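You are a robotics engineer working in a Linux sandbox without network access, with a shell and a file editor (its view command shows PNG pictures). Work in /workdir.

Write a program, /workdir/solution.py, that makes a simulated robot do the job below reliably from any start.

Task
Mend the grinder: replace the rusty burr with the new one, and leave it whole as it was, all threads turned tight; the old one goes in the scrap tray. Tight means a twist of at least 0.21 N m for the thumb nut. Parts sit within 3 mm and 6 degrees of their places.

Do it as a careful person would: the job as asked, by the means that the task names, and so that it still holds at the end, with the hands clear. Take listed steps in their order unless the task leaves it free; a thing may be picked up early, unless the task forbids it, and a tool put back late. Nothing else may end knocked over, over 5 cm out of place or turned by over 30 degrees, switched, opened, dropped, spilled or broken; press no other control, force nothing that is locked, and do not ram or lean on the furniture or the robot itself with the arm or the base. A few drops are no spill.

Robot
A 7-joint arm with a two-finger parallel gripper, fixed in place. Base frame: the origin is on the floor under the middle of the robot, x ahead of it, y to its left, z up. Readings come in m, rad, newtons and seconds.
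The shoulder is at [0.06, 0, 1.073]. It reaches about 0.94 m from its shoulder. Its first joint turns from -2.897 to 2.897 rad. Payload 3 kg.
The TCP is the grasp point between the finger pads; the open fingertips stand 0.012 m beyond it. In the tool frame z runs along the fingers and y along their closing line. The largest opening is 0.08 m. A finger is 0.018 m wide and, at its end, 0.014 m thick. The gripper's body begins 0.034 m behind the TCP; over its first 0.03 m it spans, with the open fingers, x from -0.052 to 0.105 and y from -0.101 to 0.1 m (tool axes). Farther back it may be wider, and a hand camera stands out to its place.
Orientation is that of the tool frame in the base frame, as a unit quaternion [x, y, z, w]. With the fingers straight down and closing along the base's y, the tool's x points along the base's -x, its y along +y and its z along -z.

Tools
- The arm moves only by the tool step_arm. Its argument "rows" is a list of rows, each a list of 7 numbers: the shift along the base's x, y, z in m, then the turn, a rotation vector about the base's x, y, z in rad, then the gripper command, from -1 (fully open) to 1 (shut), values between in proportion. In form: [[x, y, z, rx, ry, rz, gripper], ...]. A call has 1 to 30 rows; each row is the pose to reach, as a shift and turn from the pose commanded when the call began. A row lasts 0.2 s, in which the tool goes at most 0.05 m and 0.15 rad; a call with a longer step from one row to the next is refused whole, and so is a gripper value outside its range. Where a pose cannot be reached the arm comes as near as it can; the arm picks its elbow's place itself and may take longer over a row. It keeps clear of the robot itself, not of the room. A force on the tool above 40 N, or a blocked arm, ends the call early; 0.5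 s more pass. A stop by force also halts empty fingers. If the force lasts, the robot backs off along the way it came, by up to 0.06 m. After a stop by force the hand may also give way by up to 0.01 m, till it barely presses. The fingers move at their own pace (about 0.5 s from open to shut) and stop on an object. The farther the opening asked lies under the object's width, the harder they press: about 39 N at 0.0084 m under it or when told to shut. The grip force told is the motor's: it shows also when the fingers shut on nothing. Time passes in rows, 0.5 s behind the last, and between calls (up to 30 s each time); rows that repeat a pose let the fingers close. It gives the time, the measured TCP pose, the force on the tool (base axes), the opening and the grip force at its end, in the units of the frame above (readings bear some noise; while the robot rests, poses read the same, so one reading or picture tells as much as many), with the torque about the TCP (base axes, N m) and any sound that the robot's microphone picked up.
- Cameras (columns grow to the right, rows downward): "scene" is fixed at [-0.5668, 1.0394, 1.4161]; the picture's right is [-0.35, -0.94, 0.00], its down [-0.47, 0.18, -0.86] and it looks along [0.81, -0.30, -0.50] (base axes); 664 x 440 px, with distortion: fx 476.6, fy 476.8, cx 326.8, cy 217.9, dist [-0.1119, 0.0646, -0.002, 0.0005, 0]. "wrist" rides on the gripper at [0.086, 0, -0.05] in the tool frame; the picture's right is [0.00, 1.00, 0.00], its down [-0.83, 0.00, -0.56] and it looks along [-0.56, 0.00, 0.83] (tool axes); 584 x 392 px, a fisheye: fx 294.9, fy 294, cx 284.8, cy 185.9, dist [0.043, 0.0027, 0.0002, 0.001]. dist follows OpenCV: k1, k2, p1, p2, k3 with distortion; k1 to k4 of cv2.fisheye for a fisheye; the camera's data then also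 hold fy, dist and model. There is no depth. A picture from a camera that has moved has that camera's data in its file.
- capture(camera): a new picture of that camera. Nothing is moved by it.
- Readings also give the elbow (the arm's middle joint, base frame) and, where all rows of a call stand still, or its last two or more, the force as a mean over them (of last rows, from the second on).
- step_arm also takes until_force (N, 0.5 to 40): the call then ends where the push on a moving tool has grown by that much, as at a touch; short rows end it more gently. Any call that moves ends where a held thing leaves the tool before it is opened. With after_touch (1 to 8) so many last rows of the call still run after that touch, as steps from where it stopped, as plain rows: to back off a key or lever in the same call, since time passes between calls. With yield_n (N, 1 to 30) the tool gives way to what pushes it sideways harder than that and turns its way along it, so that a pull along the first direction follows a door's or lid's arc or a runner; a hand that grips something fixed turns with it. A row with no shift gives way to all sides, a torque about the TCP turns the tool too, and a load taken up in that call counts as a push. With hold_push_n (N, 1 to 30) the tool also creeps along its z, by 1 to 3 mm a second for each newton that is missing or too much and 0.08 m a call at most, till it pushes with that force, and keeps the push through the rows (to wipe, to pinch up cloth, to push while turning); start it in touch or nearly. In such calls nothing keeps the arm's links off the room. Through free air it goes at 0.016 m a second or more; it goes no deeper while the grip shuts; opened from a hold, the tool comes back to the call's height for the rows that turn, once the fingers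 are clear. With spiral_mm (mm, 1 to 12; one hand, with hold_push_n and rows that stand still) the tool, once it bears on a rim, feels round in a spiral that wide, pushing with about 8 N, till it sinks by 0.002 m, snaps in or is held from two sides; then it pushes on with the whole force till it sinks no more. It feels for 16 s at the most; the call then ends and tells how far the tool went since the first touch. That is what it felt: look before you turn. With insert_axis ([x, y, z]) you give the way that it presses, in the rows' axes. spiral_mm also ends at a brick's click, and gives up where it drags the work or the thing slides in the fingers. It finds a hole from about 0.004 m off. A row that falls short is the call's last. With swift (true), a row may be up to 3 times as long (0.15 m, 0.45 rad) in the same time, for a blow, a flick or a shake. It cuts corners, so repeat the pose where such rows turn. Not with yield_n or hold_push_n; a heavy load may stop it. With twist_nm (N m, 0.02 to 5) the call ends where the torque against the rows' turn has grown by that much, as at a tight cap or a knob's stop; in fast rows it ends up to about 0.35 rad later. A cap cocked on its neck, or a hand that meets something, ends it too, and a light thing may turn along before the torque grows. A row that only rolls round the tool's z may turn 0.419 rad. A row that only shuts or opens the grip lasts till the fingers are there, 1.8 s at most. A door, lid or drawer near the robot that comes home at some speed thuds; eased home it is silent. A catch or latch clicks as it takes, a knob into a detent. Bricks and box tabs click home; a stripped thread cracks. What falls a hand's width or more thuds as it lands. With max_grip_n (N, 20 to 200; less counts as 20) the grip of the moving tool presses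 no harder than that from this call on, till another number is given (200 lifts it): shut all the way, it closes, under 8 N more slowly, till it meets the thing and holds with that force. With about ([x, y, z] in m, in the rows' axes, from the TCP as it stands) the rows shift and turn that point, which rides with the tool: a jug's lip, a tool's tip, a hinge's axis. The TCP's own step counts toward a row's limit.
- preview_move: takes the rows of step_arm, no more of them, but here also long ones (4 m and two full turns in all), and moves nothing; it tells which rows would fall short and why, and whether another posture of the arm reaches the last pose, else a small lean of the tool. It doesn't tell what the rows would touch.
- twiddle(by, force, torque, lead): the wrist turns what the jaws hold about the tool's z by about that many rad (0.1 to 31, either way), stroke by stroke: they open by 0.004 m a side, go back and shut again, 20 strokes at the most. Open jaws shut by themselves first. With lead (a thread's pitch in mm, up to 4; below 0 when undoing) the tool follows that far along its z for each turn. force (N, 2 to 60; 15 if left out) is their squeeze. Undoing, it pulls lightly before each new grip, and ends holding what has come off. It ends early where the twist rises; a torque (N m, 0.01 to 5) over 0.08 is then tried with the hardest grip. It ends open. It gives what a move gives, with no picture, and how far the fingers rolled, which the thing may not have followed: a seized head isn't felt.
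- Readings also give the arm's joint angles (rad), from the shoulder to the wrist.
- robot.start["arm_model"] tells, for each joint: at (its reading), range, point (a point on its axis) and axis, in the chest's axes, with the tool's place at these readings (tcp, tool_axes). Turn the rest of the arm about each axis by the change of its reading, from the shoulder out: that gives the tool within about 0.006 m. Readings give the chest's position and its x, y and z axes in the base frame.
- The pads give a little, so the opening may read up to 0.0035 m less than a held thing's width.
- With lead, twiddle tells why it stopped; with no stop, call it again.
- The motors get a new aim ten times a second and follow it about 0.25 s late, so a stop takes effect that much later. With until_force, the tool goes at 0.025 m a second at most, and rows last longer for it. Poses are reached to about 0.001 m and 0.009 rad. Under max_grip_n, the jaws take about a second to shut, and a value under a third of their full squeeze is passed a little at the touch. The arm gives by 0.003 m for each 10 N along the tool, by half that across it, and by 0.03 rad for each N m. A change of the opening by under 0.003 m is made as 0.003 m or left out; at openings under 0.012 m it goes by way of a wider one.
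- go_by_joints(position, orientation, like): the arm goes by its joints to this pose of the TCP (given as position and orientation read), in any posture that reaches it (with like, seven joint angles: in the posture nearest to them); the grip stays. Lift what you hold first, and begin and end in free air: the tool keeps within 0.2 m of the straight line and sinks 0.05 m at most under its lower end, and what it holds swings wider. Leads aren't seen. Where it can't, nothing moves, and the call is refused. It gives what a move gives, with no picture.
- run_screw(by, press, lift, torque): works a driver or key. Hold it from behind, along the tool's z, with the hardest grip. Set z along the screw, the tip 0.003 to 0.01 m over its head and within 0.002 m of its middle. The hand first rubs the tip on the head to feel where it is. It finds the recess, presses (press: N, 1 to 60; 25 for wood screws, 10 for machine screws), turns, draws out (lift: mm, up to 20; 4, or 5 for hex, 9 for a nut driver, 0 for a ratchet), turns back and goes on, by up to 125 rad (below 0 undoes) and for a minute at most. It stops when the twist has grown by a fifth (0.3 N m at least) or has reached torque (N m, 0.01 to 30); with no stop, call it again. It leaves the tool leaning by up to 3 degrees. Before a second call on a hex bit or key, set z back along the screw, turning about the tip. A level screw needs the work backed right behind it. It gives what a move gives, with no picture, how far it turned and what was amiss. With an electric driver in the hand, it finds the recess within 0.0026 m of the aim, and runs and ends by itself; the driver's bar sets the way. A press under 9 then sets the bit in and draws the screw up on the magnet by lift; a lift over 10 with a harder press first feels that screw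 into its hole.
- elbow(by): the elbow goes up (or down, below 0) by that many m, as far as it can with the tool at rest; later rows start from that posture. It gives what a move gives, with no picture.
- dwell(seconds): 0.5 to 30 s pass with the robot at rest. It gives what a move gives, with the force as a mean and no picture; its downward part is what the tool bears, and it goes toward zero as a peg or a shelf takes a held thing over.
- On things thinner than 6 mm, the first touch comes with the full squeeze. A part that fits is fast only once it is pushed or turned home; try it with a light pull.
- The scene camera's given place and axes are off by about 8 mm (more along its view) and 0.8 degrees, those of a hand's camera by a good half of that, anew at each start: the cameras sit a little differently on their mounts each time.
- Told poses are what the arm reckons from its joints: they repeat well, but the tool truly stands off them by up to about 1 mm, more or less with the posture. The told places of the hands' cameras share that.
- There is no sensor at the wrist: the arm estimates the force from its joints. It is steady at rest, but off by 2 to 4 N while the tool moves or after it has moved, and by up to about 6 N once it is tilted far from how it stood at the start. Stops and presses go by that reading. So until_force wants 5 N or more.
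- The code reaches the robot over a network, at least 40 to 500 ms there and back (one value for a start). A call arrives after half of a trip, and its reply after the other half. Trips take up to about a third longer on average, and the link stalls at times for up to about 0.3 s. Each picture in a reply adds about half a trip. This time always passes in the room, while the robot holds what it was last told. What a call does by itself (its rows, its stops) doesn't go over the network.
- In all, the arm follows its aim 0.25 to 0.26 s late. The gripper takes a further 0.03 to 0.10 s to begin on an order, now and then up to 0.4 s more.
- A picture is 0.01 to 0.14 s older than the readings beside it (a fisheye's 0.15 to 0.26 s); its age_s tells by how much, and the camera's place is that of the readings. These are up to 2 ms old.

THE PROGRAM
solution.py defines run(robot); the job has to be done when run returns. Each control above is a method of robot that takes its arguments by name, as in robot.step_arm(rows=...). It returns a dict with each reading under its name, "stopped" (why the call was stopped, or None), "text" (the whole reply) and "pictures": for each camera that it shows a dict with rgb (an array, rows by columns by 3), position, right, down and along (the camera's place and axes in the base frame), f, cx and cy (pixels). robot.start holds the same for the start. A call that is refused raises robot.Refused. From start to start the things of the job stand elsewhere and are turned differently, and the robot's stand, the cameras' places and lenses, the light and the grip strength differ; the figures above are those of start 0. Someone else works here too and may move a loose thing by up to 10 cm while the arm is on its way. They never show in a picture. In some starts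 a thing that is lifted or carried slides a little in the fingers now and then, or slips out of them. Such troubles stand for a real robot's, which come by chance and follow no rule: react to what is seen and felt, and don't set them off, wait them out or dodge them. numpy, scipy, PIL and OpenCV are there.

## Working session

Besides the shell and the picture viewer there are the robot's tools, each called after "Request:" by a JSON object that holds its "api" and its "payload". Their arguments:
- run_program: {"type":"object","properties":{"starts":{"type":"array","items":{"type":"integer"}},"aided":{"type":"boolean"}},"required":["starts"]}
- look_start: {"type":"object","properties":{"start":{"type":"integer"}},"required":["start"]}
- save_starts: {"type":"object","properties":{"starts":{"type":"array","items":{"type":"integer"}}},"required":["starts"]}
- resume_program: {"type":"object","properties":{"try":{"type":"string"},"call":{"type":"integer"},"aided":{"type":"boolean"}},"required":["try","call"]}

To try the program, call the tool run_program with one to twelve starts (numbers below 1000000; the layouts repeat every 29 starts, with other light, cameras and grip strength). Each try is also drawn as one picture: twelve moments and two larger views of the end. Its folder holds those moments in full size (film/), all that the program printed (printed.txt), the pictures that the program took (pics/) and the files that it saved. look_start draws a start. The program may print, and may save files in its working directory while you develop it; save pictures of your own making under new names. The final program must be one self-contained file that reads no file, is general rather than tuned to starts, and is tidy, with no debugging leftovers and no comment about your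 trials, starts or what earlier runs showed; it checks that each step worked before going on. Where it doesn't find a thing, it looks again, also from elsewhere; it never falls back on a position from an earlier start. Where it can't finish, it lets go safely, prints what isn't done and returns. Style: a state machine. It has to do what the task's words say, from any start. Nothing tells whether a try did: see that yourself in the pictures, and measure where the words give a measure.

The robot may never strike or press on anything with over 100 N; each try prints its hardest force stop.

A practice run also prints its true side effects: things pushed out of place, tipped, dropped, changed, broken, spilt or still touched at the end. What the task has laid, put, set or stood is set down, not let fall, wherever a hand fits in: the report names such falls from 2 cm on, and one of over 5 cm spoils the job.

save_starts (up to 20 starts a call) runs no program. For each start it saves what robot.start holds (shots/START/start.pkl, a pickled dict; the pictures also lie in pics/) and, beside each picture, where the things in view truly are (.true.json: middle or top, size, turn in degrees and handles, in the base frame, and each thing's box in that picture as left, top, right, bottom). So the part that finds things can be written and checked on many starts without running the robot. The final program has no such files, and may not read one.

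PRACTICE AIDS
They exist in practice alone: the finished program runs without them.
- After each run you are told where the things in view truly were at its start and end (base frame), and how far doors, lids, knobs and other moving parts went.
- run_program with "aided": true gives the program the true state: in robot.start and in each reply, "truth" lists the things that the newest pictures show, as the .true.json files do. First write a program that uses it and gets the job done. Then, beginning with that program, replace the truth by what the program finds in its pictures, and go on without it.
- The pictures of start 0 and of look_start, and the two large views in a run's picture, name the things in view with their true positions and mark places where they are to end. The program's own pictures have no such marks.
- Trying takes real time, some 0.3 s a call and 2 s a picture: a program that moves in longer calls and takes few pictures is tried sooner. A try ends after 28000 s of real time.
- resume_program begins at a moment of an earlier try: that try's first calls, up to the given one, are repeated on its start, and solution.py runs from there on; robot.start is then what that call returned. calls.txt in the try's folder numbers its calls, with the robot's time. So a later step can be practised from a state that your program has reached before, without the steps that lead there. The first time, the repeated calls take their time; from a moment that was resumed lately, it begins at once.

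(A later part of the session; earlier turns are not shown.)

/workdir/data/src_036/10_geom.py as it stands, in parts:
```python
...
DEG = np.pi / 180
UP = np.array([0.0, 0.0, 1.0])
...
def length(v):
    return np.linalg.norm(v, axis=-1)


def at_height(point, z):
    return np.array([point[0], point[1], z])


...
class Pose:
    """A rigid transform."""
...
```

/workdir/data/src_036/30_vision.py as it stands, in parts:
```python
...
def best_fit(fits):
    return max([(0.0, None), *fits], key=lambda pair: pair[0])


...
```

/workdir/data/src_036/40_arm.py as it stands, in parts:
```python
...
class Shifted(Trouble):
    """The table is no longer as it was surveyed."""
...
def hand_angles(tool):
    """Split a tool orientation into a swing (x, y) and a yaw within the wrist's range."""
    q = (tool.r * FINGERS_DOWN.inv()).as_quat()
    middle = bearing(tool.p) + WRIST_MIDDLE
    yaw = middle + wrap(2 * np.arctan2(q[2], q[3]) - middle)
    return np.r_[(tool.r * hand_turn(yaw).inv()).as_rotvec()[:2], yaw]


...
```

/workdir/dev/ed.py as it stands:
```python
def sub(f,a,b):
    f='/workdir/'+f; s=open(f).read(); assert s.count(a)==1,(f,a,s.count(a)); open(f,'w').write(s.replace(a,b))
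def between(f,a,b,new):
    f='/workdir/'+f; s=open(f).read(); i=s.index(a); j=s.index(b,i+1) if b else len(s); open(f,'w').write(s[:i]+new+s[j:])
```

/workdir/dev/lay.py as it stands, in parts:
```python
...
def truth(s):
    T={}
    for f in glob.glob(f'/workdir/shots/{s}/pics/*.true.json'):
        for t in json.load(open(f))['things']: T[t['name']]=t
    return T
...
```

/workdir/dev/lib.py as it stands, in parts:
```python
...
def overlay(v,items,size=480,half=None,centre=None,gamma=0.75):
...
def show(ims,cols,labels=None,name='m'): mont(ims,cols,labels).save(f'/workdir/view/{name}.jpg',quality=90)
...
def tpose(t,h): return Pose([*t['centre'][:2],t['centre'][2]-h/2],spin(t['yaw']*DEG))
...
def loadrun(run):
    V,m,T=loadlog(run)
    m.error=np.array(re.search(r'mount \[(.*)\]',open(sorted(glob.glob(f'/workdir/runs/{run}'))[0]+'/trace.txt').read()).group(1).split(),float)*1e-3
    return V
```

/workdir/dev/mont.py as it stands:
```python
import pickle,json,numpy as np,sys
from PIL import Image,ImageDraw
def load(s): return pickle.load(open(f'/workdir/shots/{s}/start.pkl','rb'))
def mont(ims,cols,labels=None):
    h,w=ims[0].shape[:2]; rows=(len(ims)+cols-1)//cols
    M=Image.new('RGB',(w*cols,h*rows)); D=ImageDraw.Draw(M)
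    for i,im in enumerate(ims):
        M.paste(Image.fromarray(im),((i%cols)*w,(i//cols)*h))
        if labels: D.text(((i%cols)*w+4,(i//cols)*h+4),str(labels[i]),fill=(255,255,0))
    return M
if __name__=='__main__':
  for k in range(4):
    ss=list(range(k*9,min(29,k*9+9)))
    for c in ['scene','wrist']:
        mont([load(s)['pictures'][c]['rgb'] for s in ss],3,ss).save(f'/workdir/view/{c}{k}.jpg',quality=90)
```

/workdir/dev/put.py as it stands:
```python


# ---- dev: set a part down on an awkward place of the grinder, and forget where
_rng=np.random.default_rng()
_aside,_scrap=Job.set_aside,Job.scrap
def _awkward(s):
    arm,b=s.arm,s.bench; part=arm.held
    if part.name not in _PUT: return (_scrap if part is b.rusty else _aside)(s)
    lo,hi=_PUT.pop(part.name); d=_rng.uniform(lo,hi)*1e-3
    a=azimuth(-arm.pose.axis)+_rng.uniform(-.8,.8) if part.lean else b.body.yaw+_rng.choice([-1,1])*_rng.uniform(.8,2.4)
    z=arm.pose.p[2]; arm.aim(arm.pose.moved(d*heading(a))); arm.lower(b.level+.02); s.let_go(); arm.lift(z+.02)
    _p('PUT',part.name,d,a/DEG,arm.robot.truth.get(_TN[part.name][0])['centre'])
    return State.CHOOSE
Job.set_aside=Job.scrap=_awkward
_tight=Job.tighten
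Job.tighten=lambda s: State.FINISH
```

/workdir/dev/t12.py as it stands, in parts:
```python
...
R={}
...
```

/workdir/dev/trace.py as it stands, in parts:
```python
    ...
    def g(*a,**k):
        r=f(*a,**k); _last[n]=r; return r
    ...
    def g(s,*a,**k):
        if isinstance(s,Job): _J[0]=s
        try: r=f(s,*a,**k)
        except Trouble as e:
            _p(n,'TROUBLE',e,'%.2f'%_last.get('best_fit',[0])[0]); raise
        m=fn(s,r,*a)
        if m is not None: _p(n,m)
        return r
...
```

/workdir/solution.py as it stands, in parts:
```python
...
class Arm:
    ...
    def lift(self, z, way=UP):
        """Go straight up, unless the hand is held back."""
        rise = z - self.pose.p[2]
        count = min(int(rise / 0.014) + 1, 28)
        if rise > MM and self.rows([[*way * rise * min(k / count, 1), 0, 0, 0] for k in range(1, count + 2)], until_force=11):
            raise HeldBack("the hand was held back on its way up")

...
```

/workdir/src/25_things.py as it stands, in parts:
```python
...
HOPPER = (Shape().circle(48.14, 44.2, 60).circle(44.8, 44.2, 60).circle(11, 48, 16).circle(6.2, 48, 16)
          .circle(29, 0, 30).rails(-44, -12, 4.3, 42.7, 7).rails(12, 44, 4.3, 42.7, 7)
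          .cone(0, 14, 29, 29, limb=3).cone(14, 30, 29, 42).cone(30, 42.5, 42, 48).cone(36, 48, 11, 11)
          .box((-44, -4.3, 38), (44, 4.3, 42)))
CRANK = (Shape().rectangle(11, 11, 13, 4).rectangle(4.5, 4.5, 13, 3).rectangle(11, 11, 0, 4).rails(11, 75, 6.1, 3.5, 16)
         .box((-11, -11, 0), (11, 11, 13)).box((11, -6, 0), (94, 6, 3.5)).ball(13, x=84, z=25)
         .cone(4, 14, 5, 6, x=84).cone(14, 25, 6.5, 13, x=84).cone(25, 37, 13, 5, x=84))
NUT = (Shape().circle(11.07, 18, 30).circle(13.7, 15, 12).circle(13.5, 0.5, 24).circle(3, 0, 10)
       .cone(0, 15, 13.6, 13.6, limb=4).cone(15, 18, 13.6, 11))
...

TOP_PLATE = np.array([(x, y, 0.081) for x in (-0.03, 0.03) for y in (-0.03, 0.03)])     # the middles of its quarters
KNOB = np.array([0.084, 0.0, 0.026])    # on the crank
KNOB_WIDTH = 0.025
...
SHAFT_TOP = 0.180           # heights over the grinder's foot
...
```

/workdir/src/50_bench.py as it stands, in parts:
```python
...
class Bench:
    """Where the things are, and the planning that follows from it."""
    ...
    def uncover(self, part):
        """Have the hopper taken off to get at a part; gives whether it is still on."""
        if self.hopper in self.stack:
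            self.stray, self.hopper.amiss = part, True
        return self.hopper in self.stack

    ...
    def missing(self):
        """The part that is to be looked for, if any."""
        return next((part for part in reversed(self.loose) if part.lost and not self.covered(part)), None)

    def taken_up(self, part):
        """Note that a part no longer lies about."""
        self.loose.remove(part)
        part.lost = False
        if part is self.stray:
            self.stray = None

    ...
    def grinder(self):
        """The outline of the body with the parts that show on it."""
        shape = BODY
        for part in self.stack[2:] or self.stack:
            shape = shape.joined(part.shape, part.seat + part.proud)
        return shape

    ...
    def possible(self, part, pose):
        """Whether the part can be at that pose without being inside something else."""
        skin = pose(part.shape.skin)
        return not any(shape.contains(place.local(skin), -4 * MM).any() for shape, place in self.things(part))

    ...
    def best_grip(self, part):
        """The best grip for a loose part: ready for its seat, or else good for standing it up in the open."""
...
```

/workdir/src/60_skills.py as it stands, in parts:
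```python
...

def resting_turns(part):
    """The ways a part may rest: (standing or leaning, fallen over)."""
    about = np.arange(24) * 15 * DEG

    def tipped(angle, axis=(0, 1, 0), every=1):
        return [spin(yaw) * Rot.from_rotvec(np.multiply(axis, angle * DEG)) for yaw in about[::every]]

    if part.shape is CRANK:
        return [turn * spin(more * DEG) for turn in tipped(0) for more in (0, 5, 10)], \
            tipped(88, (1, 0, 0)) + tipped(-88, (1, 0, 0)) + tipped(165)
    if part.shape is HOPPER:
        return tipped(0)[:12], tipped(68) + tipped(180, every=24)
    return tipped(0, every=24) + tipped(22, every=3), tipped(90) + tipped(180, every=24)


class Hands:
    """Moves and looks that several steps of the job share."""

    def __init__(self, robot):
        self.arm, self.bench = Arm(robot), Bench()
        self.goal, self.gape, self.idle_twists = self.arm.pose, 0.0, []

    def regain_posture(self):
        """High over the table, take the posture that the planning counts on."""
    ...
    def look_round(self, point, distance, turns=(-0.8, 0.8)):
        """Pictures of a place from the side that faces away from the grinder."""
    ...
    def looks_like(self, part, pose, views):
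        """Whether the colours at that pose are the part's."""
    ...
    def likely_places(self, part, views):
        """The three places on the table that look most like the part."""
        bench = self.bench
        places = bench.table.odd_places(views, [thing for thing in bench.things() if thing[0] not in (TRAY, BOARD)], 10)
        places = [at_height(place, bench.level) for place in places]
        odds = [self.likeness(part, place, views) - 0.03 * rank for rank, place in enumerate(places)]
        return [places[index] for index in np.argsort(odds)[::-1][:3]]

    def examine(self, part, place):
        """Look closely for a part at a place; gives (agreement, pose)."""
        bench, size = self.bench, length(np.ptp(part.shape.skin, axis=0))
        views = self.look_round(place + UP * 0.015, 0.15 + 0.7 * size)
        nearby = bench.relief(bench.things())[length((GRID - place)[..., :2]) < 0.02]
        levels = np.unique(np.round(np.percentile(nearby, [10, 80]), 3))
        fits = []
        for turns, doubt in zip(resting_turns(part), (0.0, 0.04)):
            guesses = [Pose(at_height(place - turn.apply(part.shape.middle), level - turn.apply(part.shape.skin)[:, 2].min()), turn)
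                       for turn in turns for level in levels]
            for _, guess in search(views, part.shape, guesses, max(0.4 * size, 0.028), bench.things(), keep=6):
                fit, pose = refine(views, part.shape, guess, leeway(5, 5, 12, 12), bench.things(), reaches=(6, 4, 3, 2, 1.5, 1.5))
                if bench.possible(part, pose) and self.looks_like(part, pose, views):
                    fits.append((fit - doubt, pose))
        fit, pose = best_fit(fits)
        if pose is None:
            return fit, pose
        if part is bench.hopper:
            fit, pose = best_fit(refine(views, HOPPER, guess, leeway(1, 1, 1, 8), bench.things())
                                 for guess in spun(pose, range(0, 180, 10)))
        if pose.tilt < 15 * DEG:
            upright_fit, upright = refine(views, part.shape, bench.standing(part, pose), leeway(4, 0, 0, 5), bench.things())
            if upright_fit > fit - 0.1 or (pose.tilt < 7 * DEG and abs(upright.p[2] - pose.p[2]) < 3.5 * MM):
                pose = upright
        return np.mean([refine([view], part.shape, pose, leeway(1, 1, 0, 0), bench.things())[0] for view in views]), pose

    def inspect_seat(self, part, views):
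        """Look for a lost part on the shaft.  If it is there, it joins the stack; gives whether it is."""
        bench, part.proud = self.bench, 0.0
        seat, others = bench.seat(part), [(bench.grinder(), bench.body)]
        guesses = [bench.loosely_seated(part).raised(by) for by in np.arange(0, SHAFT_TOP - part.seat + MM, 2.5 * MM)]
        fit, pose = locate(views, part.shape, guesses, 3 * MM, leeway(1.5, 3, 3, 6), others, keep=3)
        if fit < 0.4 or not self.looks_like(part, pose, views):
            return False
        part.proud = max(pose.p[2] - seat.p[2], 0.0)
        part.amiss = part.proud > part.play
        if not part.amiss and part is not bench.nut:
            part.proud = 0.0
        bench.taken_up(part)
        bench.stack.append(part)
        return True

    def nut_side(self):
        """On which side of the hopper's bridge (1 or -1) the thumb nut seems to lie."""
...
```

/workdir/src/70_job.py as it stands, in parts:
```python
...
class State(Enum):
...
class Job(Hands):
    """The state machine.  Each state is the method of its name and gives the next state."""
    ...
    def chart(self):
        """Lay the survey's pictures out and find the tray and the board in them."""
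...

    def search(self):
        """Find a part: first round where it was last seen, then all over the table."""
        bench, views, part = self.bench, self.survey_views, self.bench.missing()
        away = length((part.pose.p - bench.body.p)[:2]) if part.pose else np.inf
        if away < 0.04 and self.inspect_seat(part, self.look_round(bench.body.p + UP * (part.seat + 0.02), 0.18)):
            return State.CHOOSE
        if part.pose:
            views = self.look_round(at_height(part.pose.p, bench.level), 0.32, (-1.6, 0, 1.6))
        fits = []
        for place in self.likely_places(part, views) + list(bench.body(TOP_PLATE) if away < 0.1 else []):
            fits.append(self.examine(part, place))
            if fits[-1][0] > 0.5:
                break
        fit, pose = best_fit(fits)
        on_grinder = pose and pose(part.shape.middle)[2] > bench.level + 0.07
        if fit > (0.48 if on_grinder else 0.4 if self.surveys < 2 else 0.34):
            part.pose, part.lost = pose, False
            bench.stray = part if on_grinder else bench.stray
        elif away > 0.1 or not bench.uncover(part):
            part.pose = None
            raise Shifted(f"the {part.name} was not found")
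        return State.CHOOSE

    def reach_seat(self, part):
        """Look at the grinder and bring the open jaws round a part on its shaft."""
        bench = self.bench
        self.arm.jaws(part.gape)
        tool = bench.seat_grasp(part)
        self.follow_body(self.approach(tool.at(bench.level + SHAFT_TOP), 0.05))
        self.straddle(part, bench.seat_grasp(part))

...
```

```bash
cd /workdir && for r in 91 92; do sed -n '/PUT/,$p' runs/042_start$r/trace.txt | grep -v "follow_body\|0.00 none\|lower\|follow_hold\|done\|parking" | cut -c1-130 | head -14; echo; done; sed -n '/PUT/,$p' runs/042_start93/trace.txt | grep -v "follow_body\|0.00 none\|lower\|follow_hold\|done\|parking\|new burr\|rusty" | cut -c1-130;  python3 - <<'E'
exec(open('/workdir/dev/lib.py').read())
ims=[];lab=[]
N={'ring burr':'ring burr','hopper':'bean hopper','crank':'grinder crank'}
for r in('042_start91','042_start92','042_start93'):
    V=loadrun(r); tr=open(f'runs/{r}/trace.txt').read()
    for c,n in re.findall(r'#(\d+) PUT ([a-z ]+) ',tr)+[(max(V)-1,'crank')]*(r[-1]=='3'):
        ks=[k for k in V if k>int(c)]; k=ks[min(1,len(ks)-1)]; v=V[k]; t=v.truth[N[n]]
        ims.append(overlay(v,[(NUT,Pose((9,9,9)))],size=300,half=130,centre=t['centre'])); lab.append('%s %d %s t%s'%(r,k,n,t['tilt']))
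show(ims,4,lab)
E
```

```text
#157 PUT crank 0.017967174047386635 -179.02028875468514 [0.385, 0.306, 0.734]
#164 inspect_seat crank False 0.21 amiss False [459.  515.4 889.8] tilt 3.7 | err [ 74.  209.4 155.8] tilt 73 dyaw -147.3
#179 examine crank 0.51 [384.5 306.7 733.6] tilt 92.1 | err [-0.5  0.7 -0.4] tilt 73 dyaw -0.6
#194 PUT hopper 0.02618656644034271 45.372526308945204 [0.461, 0.545, 0.87]
#201 inspect_seat hopper False 0.19 amiss False [457.7 556.9 877.5] tilt 0.8 | err [-3.3 11.9  7.5] tilt 60 dyaw -128.6
#216 examine hopper 0.13 [342.6 186.3 744.1] tilt 0.0 | err [-118.4 -358.7 -125.9] tilt 60 dyaw 87.4
#222 regain_posture 
#250 examine hopper 0.28 [464.  552.6 827.7] tilt 5.4 | err [  3.    7.6 -42.3] tilt 60 dyaw 15.8
#256 search TROUBLE the hopper was not found 0.28
#272 survey 0.50 [457.9 559.1 720.1] -87.2 | err [0.9 1.1 0.1] -0.2
#290 search TROUBLE the hopper was not found 0.00
#307 survey 0.49 [455.6 559.5 720.1] -87.6 | err [-1.4  1.5  0.1] -0.6
#326 search TROUBLE the hopper was not found 0.00
#343 survey 0.47 [454.9 559.4 720.1] -87.4 | err [-2.1  1.4  0.1] -0.4

#152 PUT crank 0.016416583297135533 -264.45502252843977 [0.231, 0.574, 0.734]
#159 inspect_seat crank False 0.22 amiss False [296.9 426.9 886.3] tilt 9.6 | err [  65.9 -147.1  152.3] tilt 73 dyaw 142.9
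#175 examine crank 0.50 [231.  573.5 729.4] tilt 87.0 | err [ 0.  -0.5 -4.6] tilt 73 dyaw 3.2
#188 regain_posture 
#191 examine crank 0.56 [231.9 573.6 733.4] tilt 72.6 | err [ 0.9 -0.4 -0.6] tilt 73 dyaw -0.5
#207 PUT hopper 0.01969124328336207 -197.5642893840077 [0.307, 0.462, 0.852]
#214 inspect_seat hopper False 0.20 amiss False [320.7 462.6 854.1] tilt 3.0 | err [13.7  0.6  2.1] tilt 31 dyaw -0.1
#241 examine hopper 0.38 [697.4 -20.7 755.9] tilt 73.1 | err [ 390.4 -482.7  -96.1] tilt 31 dyaw -10.1
#254 examine hopper 0.40 [311.1 463.6 833.4] tilt 67.1 | err [  4.1   1.6 -18.6] tilt 31 dyaw 22.5
#266 search TROUBLE the hopper was not found 0.40
#284 survey 0.51 [326.  460.1 719.5] -130.9 | err [ 1.   0.1 -0.5] 1.1
#291 regain_posture 
#308 search TROUBLE the hopper was not found 0.00
#325 survey 0.45 [325.3 460.1 719.5] -131.2 | err [ 0.3  0.1 -0.5] 0.8

#158 PUT crank 0.0440705647462836 -112.03910855777856 [0.719, 0.38, 0.738]
#174 examine crank 0.46 [721.6 376.  749.6] tilt 23.1 | err [ 2.6 -4.  11.6] tilt 152 dyaw -7.8
#180 examine crank 0.19 [520.5  -3.6 739.3] tilt 0.0 | err [-198.5 -383.6    1.3] tilt 152 dyaw -30.5
#186 examine crank 0.45 [720.2 381.6 740.9] tilt 96.8 | err [1.2 1.6 2.9] tilt 152 dyaw 5.5
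#192 examine crank 0.33 [510.7 508.9 811. ] tilt 97.9 | err [-208.3  128.9   73. ] tilt 152 dyaw -111.6
#199 examine crank 0.21 [548.5 517.9 889.8] tilt 0.0 | err [-170.5  137.9  151.8] tilt 152 dyaw -21.6
#205 examine crank 0.27 [560.4 500.6 889.8] tilt 0.0 | err [-158.6  120.6  151.8] tilt 152 dyaw 155.7
#211 examine crank 0.30 [594.4 501.9 903.1] tilt 163.9 | err [-124.6  121.9  165.1] tilt 152 dyaw -7.7
#225 PUT hopper 0.03093557951420516 -103.90567810242223 [0.543, 0.356, 0.746]
#232 inspect_seat hopper False 0.14 amiss False [557.2 508.6 854.7] tilt 2.5 | err [ 14.2 152.6 108.7] tilt 174 dyaw -61.1
#247 examine hopper 0.70 [543.3 356.4 745.8] tilt 173.8 | err [ 0.3  0.4 -0.2] tilt 174 dyaw -23.9
#263 PUT ring burr 0.02979329304387683 112.35283627219638 [0.544, 0.545, 0.831]
#267 regain_posture 
#273 inspect_seat ring burr False 0.36 amiss False [555.  511.3 824.5] tilt 1.8 | err [ 11.  -33.7  -6.5] tilt 42
#289 examine ring burr 0.38 [608.6 420.7 757.6] tilt 79.7 | err [  64.6 -124.3  -73.4] tilt 42
#295 examine ring burr 0.30 [410.3 151.7 747.3] tilt 86.5 | err [-133.7 -393.3  -83.7] tilt 42
#301 examine ring burr 0.23 [447.3 556.4 761.3] tilt 24.7 | err [-96.7  11.4 -69.7] tilt 42
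#307 examine ring burr 0.28 [542.9 515.6 825.2] tilt 26.2 | err [ -1.1 -29.4  -5.8] tilt 42
#314 examine ring burr 0.55 [544.4 545.2 831.6] tilt 40.1 | err [0.4 0.2 0.6] tilt 42
#314 best_grip ring burr w 49 angles [-19.1 -11.4  94. ]
#318 follow_part ring burr True 0.66 [544.1 545.5 831.7] tilt 40.9 | err [0.1 0.5 0.7] tilt 42
#326 regain_posture 
#327 set_aside TROUBLE the ring burr has slipped out of the fingers 0.68
#345 examine ring burr 0.57 [385.2 326.3 734.6] tilt 177.5 | err [ 1.2  0.3 -1.4] tilt 180
#358 follow_tray 0.76
#389 best_grip ring burr w 49 angles [ 13.6  22.2 150.2]
#393 regain_posture 
#396 follow_part ring burr True 0.59 [383.4 327.1 735. ] tilt 178.6 | err [-0.6  1.1 -1. ] tilt 180
#423 examine ring burr 0.28 [322.6 673.5 772.9] tilt 86.3 | err [-37.4 281.5  27.9] tilt 90
#429 examine ring burr 0.35 [685.  388.3 751.7] tilt 89.2 | err [325.   -3.7   6.7] tilt 90
#435 search TROUBLE the ring burr was not found 0.35
#454 survey 0.70 [554.4 511.4 720.3] -27.5 | err [-0.6  0.4  0.3] 0.5
#460 examine ring burr 0.17 [363.7 652.3 740.3] tilt 0.0 | err [  3.7 260.3  -4.7] tilt 90
#466 examine ring burr 0.59 [360.2 391.8 745.1] tilt 90.3 | err [ 0.2 -0.2  0.1] tilt 90
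#466 best_grip ring burr w 49 angles [ 21.1  21.  103.5]
#470 follow_part ring burr True 0.66 [360.2 391.8 745.1] tilt 89.6 | err [ 0.2 -0.2  0.1] tilt 90
#496 examine ring burr 0.60 [359.  401.5 736.3] tilt 0.0 | err [-0.  -0.5  0.3] tilt 0
#496 best_grip ring burr w 49 angles [-41.6  24.   60. ]
#500 follow_part ring burr True 0.46 [358.5 401.3 736.1] tilt 0.5 | err [-0.5 -0.7  0.1] tilt 0
#517 inspect_seat ring burr True 0.66 amiss False [555.  511.2 820.9] tilt 1.1 | err [-0.   0.2  0.9] tilt 0
#517 best_grip hopper w 58 angles [ 30.6  42.1 -34.3]
#521 follow_part hopper True 0.59 [543.1 356.7 745.9] tilt 173.1 | err [ 0.1  0.7 -0.1] tilt 174 dyaw -23.8
#555 examine hopper 0.54 [694.7 235.6 764.1] tilt 66.9 | err [-0.3  0.6  0.1] tilt 67 dyaw -1.0
#555 best_grip hopper w 4 angles [-19.2  -8.1 -18.2]
#559 regain_posture 
#562 follow_part hopper True 0.75 [694.7 235.8 763.9] tilt 66.8 | err [-0.3  0.8 -0.1] tilt 67 dyaw -0.5
#589 examine hopper 0.79 [620.7 139.9 744.3] tilt 0.0 | err [ 0.7 -0.1  0.3] tilt 0 dyaw 179.5
#589 best_grip hopper w 22 angles [ 0.   0.  59.5]
#593 follow_part hopper True 0.82 [620.8 140.  744.6] tilt 0.1 | err [ 0.8 -0.   0.6] tilt 0 dyaw 179.6
#611 inspect_seat hopper True 0.83 amiss False [555.3 511.5 852.9] tilt 0.1 | err [ 0.3 -0.5  0.9] tilt 0 dyaw 0.1
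#611 best_grip crank w 25 angles [ 30.   -1.1 120.3]
#615 regain_posture 
#618 follow_part crank False 0.23 [723.  374.  748.3] tilt 23.2 | err [ 4.  -6.  10.3] tilt 152 dyaw -2.8
#618 pick_up TROUBLE the crank is not where it was 0.23
#635 examine crank 0.44 [719.5 377.9 745.9] tilt 21.3 | err [ 0.5 -2.1  7.9] tilt 152 dyaw -6.1
#641 examine crank 0.33 [322.7 698.8 733.5] tilt 86.6 | err [-396.3  318.8   -4.5] tilt 152 dyaw -40.9
#647 best_grip crank w 25 angles [ 20.5  14.7 183.6]
#651 follow_part crank False 0.32 [718.3 369.4 745. ] tilt 21.3 | err [ -0.7 -10.6   7. ] tilt 152 dyaw -3.0
#651 pick_up TROUBLE the crank is not where it was 0.32
#668 examine crank 0.38 [722.3 376.5 749.7] tilt 16.5 | err [ 3.3 -3.5 11.7] tilt 152 dyaw -7.5
#674 examine crank 0.29 [321.8 698.6 737.9] tilt 76.8 | err [-397.2  318.6   -0.1] tilt 152 dyaw -48.2
#680 examine crank 0.45 [720.3 381.8 739.3] tilt 93.1 | err [1.3 1.8 1.3] tilt 152 dyaw 6.1
#680 pick_up TROUBLE there is no room to grip the crank 0.45
#697 survey 0.71 [554.9 511.2 720.3] -28.1 | err [-0.1  0.2  0.3] -0.1
#720 inspect_seat hopper True 0.81 amiss False [555.1 511.5 853. ] tilt 0.1 | err [ 0.1 -0.5  1. ] tilt 0 dyaw -0.1
#735 examine crank 0.30 [321.9 703.5 729.5] tilt 85.3 | err [-397.1  323.5   -8.5] tilt 152 dyaw -39.5
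#741 examine crank 0.45 [722.2 375.9 750. ] tilt 18.3 | err [ 3.2 -4.1 12. ] tilt 152 dyaw -7.1
#747 best_grip crank w 25 angles [ 7.1  7.3 46. ]
#751 follow_part crank False 0.31 [727.2 379.2 750.8] tilt 18.3 | err [ 8.2 -0.8 12.8] tilt 152 dyaw -11.8
#751 pick_up TROUBLE the crank is not where it was 0.31
```

View /workdir/view/m.jpg

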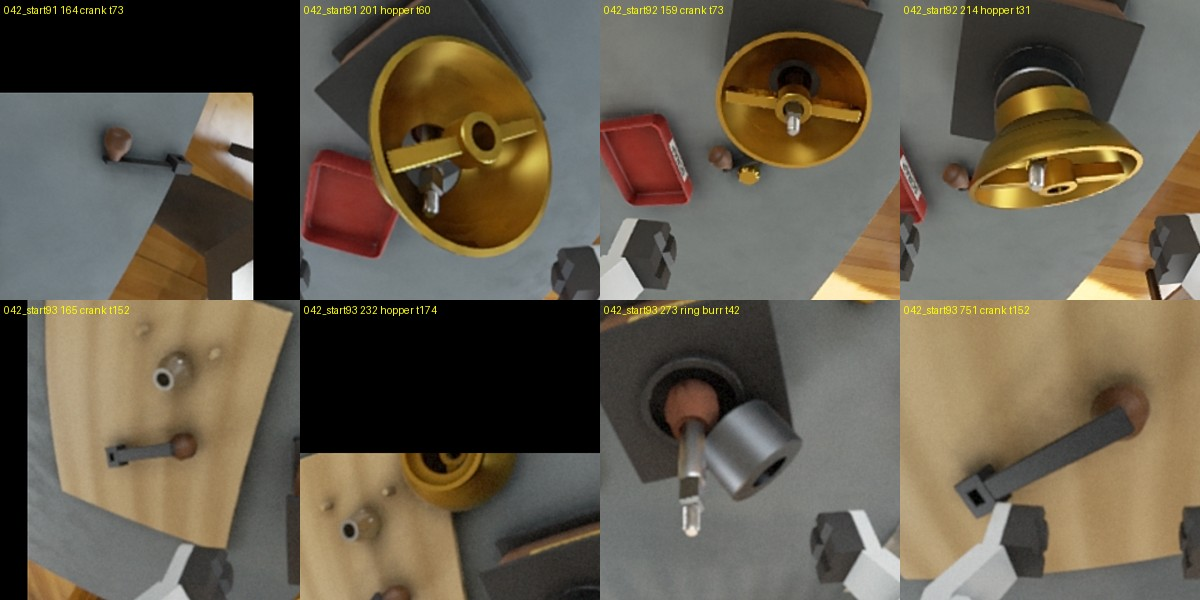

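```bash
cd /workdir && python3 - <<'E'
import sys; sys.path.insert(0,'/workdir/dev')
from ed import *
J='src/70_job.py'; S='src/60_skills.py'; B='src/50_bench.py'
between(S,'def resting_turns','class Hands','''def resting_turns(part):
    """The ways a part may rest: (standing or leaning, fallen over)."""
    def tipped(pitch, roll=0, yaws=range(0, 360, 15)):
        return [Rot.from_euler("ZYX", [yaw, pitch, roll], degrees=True) for yaw in yaws]

    if part.shape is CRANK:
        return tipped(0, yaws=range(0, 360, 5)), [turn for pitch, roll in ((3, 73), (-4, 110), (-12, 155))
                                                  for side in (-1, 1) for turn in tipped(pitch, side * roll)]
    if part.shape is HOPPER:
        return tipped(0)[:12], tipped(25) + tipped(45) + tipped(66) + tipped(180)[:1]
    return tipped(0)[:1] + tipped(22)[::3], tipped(45)[::2] + tipped(90) + tipped(180)[:1]


''')
sub(S,'''        levels = np.unique(np.round(np.percentile(nearby, [10, 80]), 3))
''','''        levels = [place[2]] if place[2] > bench.level else np.unique(np.round(np.percentile(nearby, [10, 80]), 3))
''')
sub('src/25_things.py','''TOP_PLATE = np.array([(x, y, 0.081) for x in (-0.03, 0.03) for y in (-0.03, 0.03)])     # the middles of its quarters
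''','''PERCHES = ([(x, y, 0.082) for x in (-0.03, 0.03) for y in (-0.03, 0.03)]    # where a part may come to rest on the grinder
           + [(0, 0, z) for z in (0.097, 0.112, 0.154)])
''')
between(J,'    def search(self):','    def reach_seat(','''    def search(self):
        """Find a part: first round where it was last seen, then all over the table, and last on the grinder."""
        bench, part = self.bench, self.bench.missing()
        by_shaft = part.pose and length(part.pose.p - bench.body(UP * SHAFT_TOP)) < 0.15
        if by_shaft and self.inspect_seat(part, self.look_round(bench.body.p + UP * (part.seat + 0.02), 0.18)):
            return State.CHOOSE
        pose = self.find(part, self.table_places(part), 0.4 if self.surveys < 2 else 0.34)
        if pose is None:
            pose = self.find(part, bench.body(PERCHES), 0.48)
            bench.stray = part if pose else bench.stray
        part.pose, part.lost = pose, pose is None
        if part.lost and not (by_shaft and bench.uncover(part)):
            raise Shifted(f"the {part.name} was not found")
        return State.CHOOSE

    def table_places(self, part):
        """Where on the table a lost part is looked for, the likeliest place first."""
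        views = self.survey_views
        if part.pose:
            last = at_height(part.pose(part.shape.middle), self.bench.level)
            if length(last - self.bench.body.p) > 0.08:
                yield last
            views = self.look_round(last, 0.32, (-1.6, 0, 1.6))
        yield from self.likely_places(part, views)

''')
sub(S,'''    def inspect_seat(self''','''    def find(self, part, places, least):
        """Examine places until the part is plainly seen; gives its best pose, if that agrees well enough."""
        fits = [(least, None)]
        for place in places:
            fits.append(self.examine(part, place))
            if fits[-1][0] > 0.54:
                break
        return best_fit(fits)[1]

    def inspect_seat(self''')
E
cat > dev/ex.py <<'E'
# ex.py : offline examine on logged views
exec(open('/workdir/dev/lib.py').read())
TN={'burr':'new burr','rusty':'rusty burr','ring':'ring burr','hopper':'bean hopper','crank':'grinder crank','nut':'thumb nut'}
def setup(r,depth):
    V=loadrun(r); tr=open(sorted(glob.glob(f'/workdir/runs/{r}'))[0]+'/trace.txt').read()
    n=int(re.search(r'#(\d+) survey',tr).group(1)); j=Job.__new__(Job); j.bench=b=Bench()
    j.survey_views=[V[k] for k in V if 0<k<=n]; j.chart(); b.body=tpose(j.survey_views[-1].truth['hand grinder body'],.18); b.stack=b.stack[:depth]
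    return j,V
def ex(j,V,c,name,place=None):
    vs=[V[k] for k in [k for k in V if k<=c][-2:]]; j.look_round=lambda *a:vs; part=getattr(j.bench,name); t=vs[1].truth[TN[name]]; t0=time.time()
    f,p=j.examine(part,at_height(t['centre'],j.bench.level)+[.01,-.01,0] if place is None else j.bench.body(place))
    print(c,name,place,'%.2f'%f,p and ((p(part.shape.middle)-t['centre'])*1e3,'tilt %.0f/%s'%(p.tilt/DEG,t['tilt'])),'%.1fs'%(time.time()-t0))
    if p and f>.48:
        part.pose=p; g=j.bench.best_grip(part); print('   grip',g and (g.width,hand_angles(g.tool)/DEG))
E
python3 - <<'E'
exec(open('/workdir/dev/ex.py').read())
j,V=setup('042_start91',2); ex(j,V,179,'crank')
for pl in PERCHES[4:6]: ex(j,V,250,'hopper',pl)
j,V=setup('042_start92',2); ex(j,V,175,'crank')
for pl in PERCHES[4:6]: ex(j,V,254,'hopper',pl)
j,V=setup('042_start93',3)
for c in(174,186,635,680): ex(j,V,c,'crank')
E
```

```text
179 crank None 0.70 (array([ 0.04,  0.13, -0.09]), 'tilt 74/73') 3.5s
   grip (0.025, array([ 11.07,  23.68, 148.54]))
250 hopper (0, 0, 0.097) 0.00 None 3.2s
250 hopper (0, 0, 0.112) 0.44 (array([ 1.19,  0.81, -1.47]), 'tilt 65/60') 4.5s
175 crank None 0.36 (array([-9.97, -2.08,  4.5 ]), 'tilt 0/73') 2.8s
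254 hopper (0, 0, 0.097) 0.67 (array([0.17, 0.31, 0.28]), 'tilt 30/31') 3.6s
   grip (0.004, array([-35.18,  -0.52, 180.84]))
254 hopper (0, 0, 0.112) 0.38 (array([-29.08, -20.74,  23.32]), 'tilt 45/31') 3.5s
174 crank None 0.74 (array([0.24, 0.  , 0.15]), 'tilt 151/152') 3.5s
   grip (0.025, array([  4.68,  -7.53, 121.84]))
186 crank None 0.75 (array([0.77, 0.08, 0.15]), 'tilt 151/152') 3.7s
   grip (0.025, array([  0.9 ,  -2.83, 107.69]))
635 crank None 0.78 (array([ 1.08, -0.43, -0.16]), 'tilt 151/152') 3.5s
   grip (0.025, array([-12.82, -17.26, 120.93]))
680 crank None 0.77 (array([ 0.95, -0.  , -0.  ]), 'tilt 152/152') 3.3s
   grip (0.025, array([  0.88,  -2.75, 107.8 ]))
```

```bash
cd /workdir && python3 - <<'E'
exec(open('/workdir/dev/ex.py').read())
j,V=setup('042_start92',3)
_r=refine; R=[]
def refine(*a,**k):
    f,p=_r(*a,**k); R.append((f,p)); print('%.2f'%f,p(CRANK.middle)*1e3,'%.0f'%(p.tilt/DEG),j.bench.possible(j.bench.crank,p),j.looks_like(j.bench.crank,p,a[0])); return f,p
ex(j,V,175,'crank')
p=best_fit(R)[1]
show([overlay(V[k],[(CRANK,p)],size=400) for k in [k for k in V if k<=175][-2:]],2)
E
```

```text
0.38 [221.45 572.82 740.44] 4 True True
0.39 [221.63 571.66 738.82] 4 True True
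0.26 [288.56 516.99 736.13] 12 True True
0.20 [283.77 512.19 735.72] 6 True True
0.25 [281.51 517.88 739.86] 5 True True
0.31 [287.29 517.15 739.4 ] 9 True True
0.37 [227.4  573.96 733.91] 72 True True
0.37 [217.26 577.1  728.46] 155 True True
0.36 [201.77 558.4  733.4 ] 70 True True
0.41 [233.06 573.36 732.55] 108 True True
0.31 [221.34 573.61 730.85] 145 True True
0.38 [223.47 576.04 732.83] 71 True True
0.37 [221.03 571.92 738.5 ] 0 True True
0.41 [221.01 571.99 738.48] 0 True True
0.32 [221.06 571.66 738.34] 0 True True
175 crank None 0.36 (array([-9.97, -2.08,  4.5 ]), 'tilt 0/73') 3.3s
```

View /workdir/view/m.jpg

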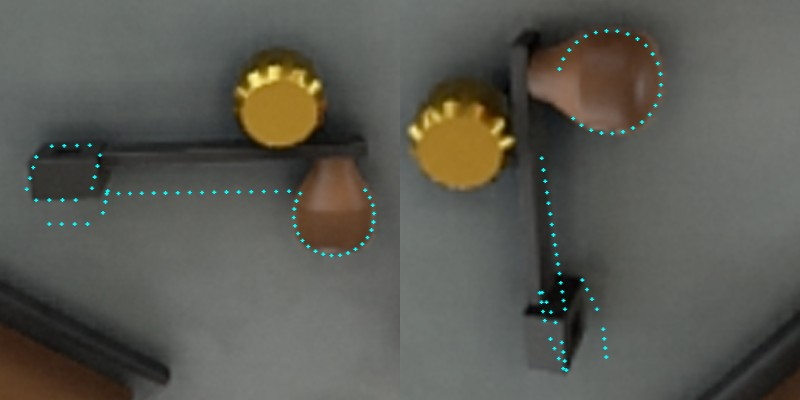

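```bash
cd /workdir && python3 - <<'E'
import sys; sys.path.insert(0,'/workdir/dev')
from ed import *
J='src/70_job.py'; S='src/60_skills.py'; B='src/50_bench.py'
between(S,'    def tipped(pitch','    if part.shape is HOPPER','''    def tipped(pitch, roll=0, step=15):
        return [Rot.from_euler("ZYX", [yaw, pitch, roll], degrees=True) for yaw in range(0, 360, step)]

    if part.shape is CRANK:
        return tipped(0, step=5), [turn for pitch, roll in ((3, 73), (-4, 110), (-12, 155))
                                   for side in (-1, 1) for turn in tipped(pitch, side * roll, 5)]
''')
sub(J,'''        bench.taken_up(part)
        return State.CHOOSE
''','''        bench.taken_up(part)
        if length((part.pose.p - bench.body.p)[:2]) < 0.05:
            arm.lift(arm.pose.p[2] + 0.1)
        return State.CHOOSE
''')
exec(open('/workdir/dev/ex.py').read())
j,V=setup('042_start92',3); ex(j,V,175,'crank')
E
./mk.sh dev && cat dev/put.py >> solution.py && echo "_PUT={'crank':(15,45),'hopper':(15,27)}; Job.MOST_TROUBLES=6" >> solution.py
```

```text
175 crank None 0.59 (array([ 0.5 , -0.26, -1.32]), 'tilt 73/73') 6.2s
   grip (0.025, array([ -1.74,   0.13, 175.66]))
2002 solution.py
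```

Request:
{"api": "run_program", "payload": {"starts": [91,92,94], "aided": true}}

```text
start 91: the program ran to its end; ended at 1804 s after 747 calls; force stops 1, the hardest at 75 N; side effects: none; picture: runs/043_start91/film.png
truly, at the start (base frame, m): hand grinder body middle [0.457, 0.558, 0.81], turned -87.0 degrees; new burr middle [0.58, 0.381, 0.735], turned 49.0 degrees; ring burr middle [0.457, 0.558, 0.82], turned -87.0 degrees; bean hopper middle [0.457, 0.558, 0.852], turned -87.0 degrees; grinder crank middle [0.459, 0.515, 0.895], turned -87.0 degrees; thumb nut middle [0.457, 0.558, 0.898], turned -87.0 degrees; mill scrap top [0.373, 0.728, 0.724], turned -55.0 degrees
truly, at the end (base frame, m): hand grinder body middle [0.457, 0.558, 0.81], turned -87.0 degrees; new burr middle [0.582, 0.381, 0.735], turned 50.0 degrees; ring burr middle [0.458, 0.559, 0.82], turned -93.0 degrees; bean hopper middle [0.458, 0.658, 0.772], turned -167.0 degrees; grinder crank middle [0.548, 0.365, 0.734], turned 92.0 degrees; thumb nut middle [0.32, 0.58, 0.729], turned -105.0 degrees; mill scrap top [0.37, 0.733, 0.724], turned -54.0 degrees
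search: the hopper was not found
search: the hopper was not found
search: the hopper was not found
search: the hopper was not found
search: the hopper was not found
search: the hopper was not found
search: the hopper was not found
not done: fit the new burr, fit the ring burr, fit the hopper, fit the crank, fit the thumb nut, put the rusty burr in the scrap tray, tighten the thumb nut

start 92: the program ran to its end; ended at 803 s after 419 calls; force stops 0; side effects: none; picture: runs/043_start92/film.png
truly, at the start (base frame, m): hand grinder body middle [0.325, 0.46, 0.81], turned -132.0 degrees; new burr middle [0.668, 0.336, 0.743], turned -74.0 degrees; ring burr middle [0.325, 0.46, 0.82], turned -132.0 degrees; bean hopper middle [0.325, 0.46, 0.852], turned -132.0 degrees; grinder crank middle [0.296, 0.428, 0.895], turned -132.0 degrees; thumb nut middle [0.325, 0.46, 0.898], turned -132.0 degrees; rusty burr middle [0.325, 0.46, 0.819], turned -132.0 degrees; mill scrap top [0.28, 0.711, 0.724], turned -22.0 degrees; scrap tray middle [0.28, 0.711, 0.734], turned -22.0 degrees
truly, at the end (base frame, m): hand grinder body middle [0.324, 0.46, 0.81], turned -133.0 degrees; new burr middle [0.324, 0.46, 0.819], turned -134.0 degrees; ring burr middle [0.324, 0.46, 0.82], turned -149.0 degrees; bean hopper middle [0.325, 0.46, 0.852], turned -133.0 degrees; grinder crank middle [0.294, 0.428, 0.892], turned -133.0 degrees; thumb nut middle [0.324, 0.46, 0.904], turned 135.0 degrees; rusty burr middle [0.264, 0.716, 0.739], turned 12.0 degrees; mill scrap top [0.28, 0.711, 0.724], turned -22.0 degrees
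the grinder is mended, and the rusty burr is in the scrap tray

start 94: the program ran to its end; ended at 878 s after 449 calls; force stops 0; side effects: none; picture: runs/043_start94/film.png
truly, at the start (base frame, m): hand grinder body middle [0.372, 0.6, 0.81], turned -82.0 degrees; new burr middle [0.4, 0.417, 0.743], turned 127.0 degrees; ring burr middle [0.372, 0.6, 0.82], turned -82.0 degrees; bean hopper middle [0.372, 0.6, 0.852], turned -82.0 degrees; grinder crank middle [0.378, 0.557, 0.895], turned -82.0 degrees; thumb nut middle [0.372, 0.6, 0.898], turned -82.0 degrees; mill scrap top [0.209, 0.727, 0.724], turned -65.0 degrees
truly, at the end (base frame, m): hand grinder body middle [0.372, 0.6, 0.81], turned -82.0 degrees; ring burr middle [0.371, 0.6, 0.82], turned -81.0 degrees; bean hopper middle [0.372, 0.599, 0.852], turned -82.0 degrees; grinder crank middle [0.378, 0.556, 0.892], turned -82.0 degrees; thumb nut middle [0.372, 0.6, 0.904], turned -27.0 degrees; rusty burr middle [0.205, 0.728, 0.739], turned -37.0 degrees; mill scrap top [0.209, 0.727, 0.724], turned -65.0 degrees
the grinder is mended, and the rusty burr is in the scrap tray
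```

```bash
cd /workdir && python3 - <<'E'
import pickle
L=pickle.load(open('runs/043_start91/log.pkl','rb'))
for i,(n,k,o) in enumerate(L):
    s=o.get('stopped')
    if s and 'changed by as much' not in s: print(i,n,{a:b for a,b in k.items() if a!='rows'},s[:200])
E
for r in 91 92 94; do sed -n '/PUT/,$p' runs/043_start$r/trace.txt | grep "PUT\|crank\|hopper" | grep -v "0.00 none\|parking\|follow_hold" | cut -c1-130 | head -16; echo; done
```

```text
187 step_arm {} stopped in row 2: the force on the tool passed its limit at 75 N (the readings are from after the stop); the commanded pose is now the measured one
#158 PUT crank 0.04168363792136184 7.294925792234722 [0.548, 0.365, 0.734]
#165 inspect_seat crank False 0.20 amiss False [457.6 514.7 891.1] tilt 6.3 | err [-90.4 149.7 157.1] tilt 73 dyaw 179.8
#180 examine crank 0.66 [547.5 365.1 734.1] tilt 72.5 | err [-0.5  0.1  0.1] tilt 73 dyaw 1.2
#194 PUT hopper 0.026498422697924354 -216.63223577906223 [0.458, 0.658, 0.772]
#201 inspect_seat hopper False 0.12 amiss False [456.3 559.4 867.8] tilt 0.4 | err [ -1.7 -98.6  95.8] tilt 123 dyaw 79.4
#216 examine hopper 0.25 [455.4 643.9 756.7] tilt 24.7 | err [ -2.6 -14.1 -15.3] tilt 123 dyaw -9.1
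#223 examine hopper 0.25 [425.9 666.3 763. ] tilt 44.1 | err [-32.1   8.3  -9. ] tilt 123 dyaw 75.3
#230 examine hopper 0.30 [458.7 643.7 759.5] tilt 29.7 | err [  0.7 -14.3 -12.5] tilt 123 dyaw -10.5
#243 examine hopper 0.28 [494.7 625.9 834.8] tilt 66.9 | err [ 36.7 -32.1  62.8] tilt 123 dyaw 69.3
#273 search TROUBLE the hopper was not found 0.48
#295 examine hopper 0.24 [454.2 644.3 756.9] tilt 24.6 | err [ -3.8 -13.7 -15.1] tilt 123 dyaw -30.3
#308 examine hopper 0.23 [390.5 662.  784.5] tilt 43.7 | err [-67.5   4.   12.5] tilt 123 dyaw 137.1
#352 search TROUBLE the hopper was not found 0.48
#374 examine hopper 0.26 [453.8 645.7 758.1] tilt 25.9 | err [ -4.2 -12.3 -13.9] tilt 123 dyaw 47.6
#388 examine hopper 0.23 [394.7 660.2 785.8] tilt 44.7 | err [-63.3   2.2  13.8] tilt 123 dyaw -171.1
#401 examine hopper 0.27 [495.8 631.9 836.9] tilt 68.9 | err [ 37.8 -26.1  64.9] tilt 123 dyaw 16.8

#151 PUT crank 0.04449041033705655 -8.666226159536096 [0.479, 0.318, 0.739]
#158 inspect_seat crank False 0.24 amiss False [295.6 423.8 895.4] tilt 1.9 | err [-183.4  105.8  156.4] tilt 0 dyaw -29.0
#173 examine crank 0.66 [479.  317.5 738.7] tilt 0.0 | err [-0.  -0.5 -0.3] tilt 0 dyaw 0.4
#187 PUT hopper 0.0198295568976632 -266.93375761402154 [0.328, 0.465, 0.872]
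#194 inspect_seat hopper False 0.18 amiss False [325.7 461.3 869.3] tilt 1.2 | err [-2.3 -3.7 -2.7] tilt 37 dyaw 24.7
#229 examine hopper 0.27 [324.5 459.9 824.8] tilt 3.4 | err [ -3.5  -5.1 -47.2] tilt 37 dyaw -17.1
#235 examine hopper 0.29 [324.6 463.1 828.7] tilt 4.3 | err [ -3.4  -1.9 -43.3] tilt 37 dyaw -175.1
#241 examine hopper 0.23 [334.7 487.7 840.7] tilt 45.7 | err [  6.7  22.7 -31.3] tilt 37 dyaw -100.5
#259 examine hopper 0.75 [328.4 465.2 872.6] tilt 36.7 | err [0.4 0.2 0.6] tilt 37 dyaw -0.7
#259 best_grip hopper w 22 angles [-33.5  15.   28.6]
#263 follow_part hopper True 0.79 [328.2 464.8 872.7] tilt 36.7 | err [ 0.2 -0.2  0.7] tilt 37 dyaw -0.2
#275 follow_part hopper True 0.83 [400.4 600.7 743.9] tilt 0.0 | err [ 0.4  0.7 -0.1] tilt 0 dyaw 0.4
#352 best_grip hopper w 22 angles [ 0.  -0.  89.4]
#356 follow_part hopper True 0.82 [400.3 600.5 744. ] tilt 0.1 | err [0.3 0.5 0. ] tilt 0 dyaw 0.4
#372 inspect_seat hopper True 0.83 amiss False [324.6 460.1 851.8] tilt 0.3 | err [ 0.6  0.1 -0.2] tilt 0 dyaw -0.0
#372 best_grip crank w 22 angles [ 0.   0.  77.4]

#157 PUT crank 0.036595335077509734 -184.75200127395837 [0.288, 0.341, 0.734]
#164 inspect_seat crank False 0.21 amiss False [376.9 557.6 896.7] tilt 9.0 | err [ 88.9 216.6 162.7] tilt 73 dyaw -130.6
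#179 examine crank 0.78 [287.7 340.3 733.4] tilt 73.7 | err [-0.3 -0.7 -0.6] tilt 73 dyaw -1.5
#194 PUT hopper 0.02409793299790797 -2.5971297314395896 [0.389, 0.6, 0.854]
#201 inspect_seat hopper False 0.18 amiss False [374.  603.1 850.9] tilt 0.9 | err [-15.    3.1  -3.1] tilt 23 dyaw -18.4
#259 examine hopper 0.84 [388.5 599.3 853.5] tilt 23.4 | err [-0.5 -0.7 -0.5] tilt 23 dyaw -179.9
#259 best_grip hopper w 4 angles [33.2 37.1 60.4]
#263 follow_part hopper True 0.68 [388.3 599.4 853.3] tilt 23.0 | err [-0.7 -0.6 -0.7] tilt 23 dyaw 179.3
#282 examine hopper 0.84 [579.4 459.6 751.4] tilt 0.0 | err [-0.6 -0.4 -0.6] tilt 0 dyaw 179.7
#364 best_grip hopper w 22 angles [  0.    0.  118.7]
#368 follow_part hopper True 0.78 [579.5 459.6 751.7] tilt 0.3 | err [-0.5 -0.4 -0.3] tilt 0 dyaw 179.8
#385 inspect_seat hopper True 0.84 amiss False [371.5 599.4 851.8] tilt 0.2 | err [-0.5  0.4 -0.2] tilt 0 dyaw 0.7
#385 best_grip crank w 25 angles [ 16.2  20.4 137.1]
#389 follow_part crank True 0.73 [288.2 340.6 733.5] tilt 74.1 | err [ 0.2 -0.4 -0.5] tilt 73 dyaw -1.1
#406 examine crank 0.67 [351.6 351.  738.4] tilt 0.0 | err [-0.4  0.  -0.6] tilt 0 dyaw 0.9
#406 best_grip crank w 22 angles [  0.    0.  135.9]
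```

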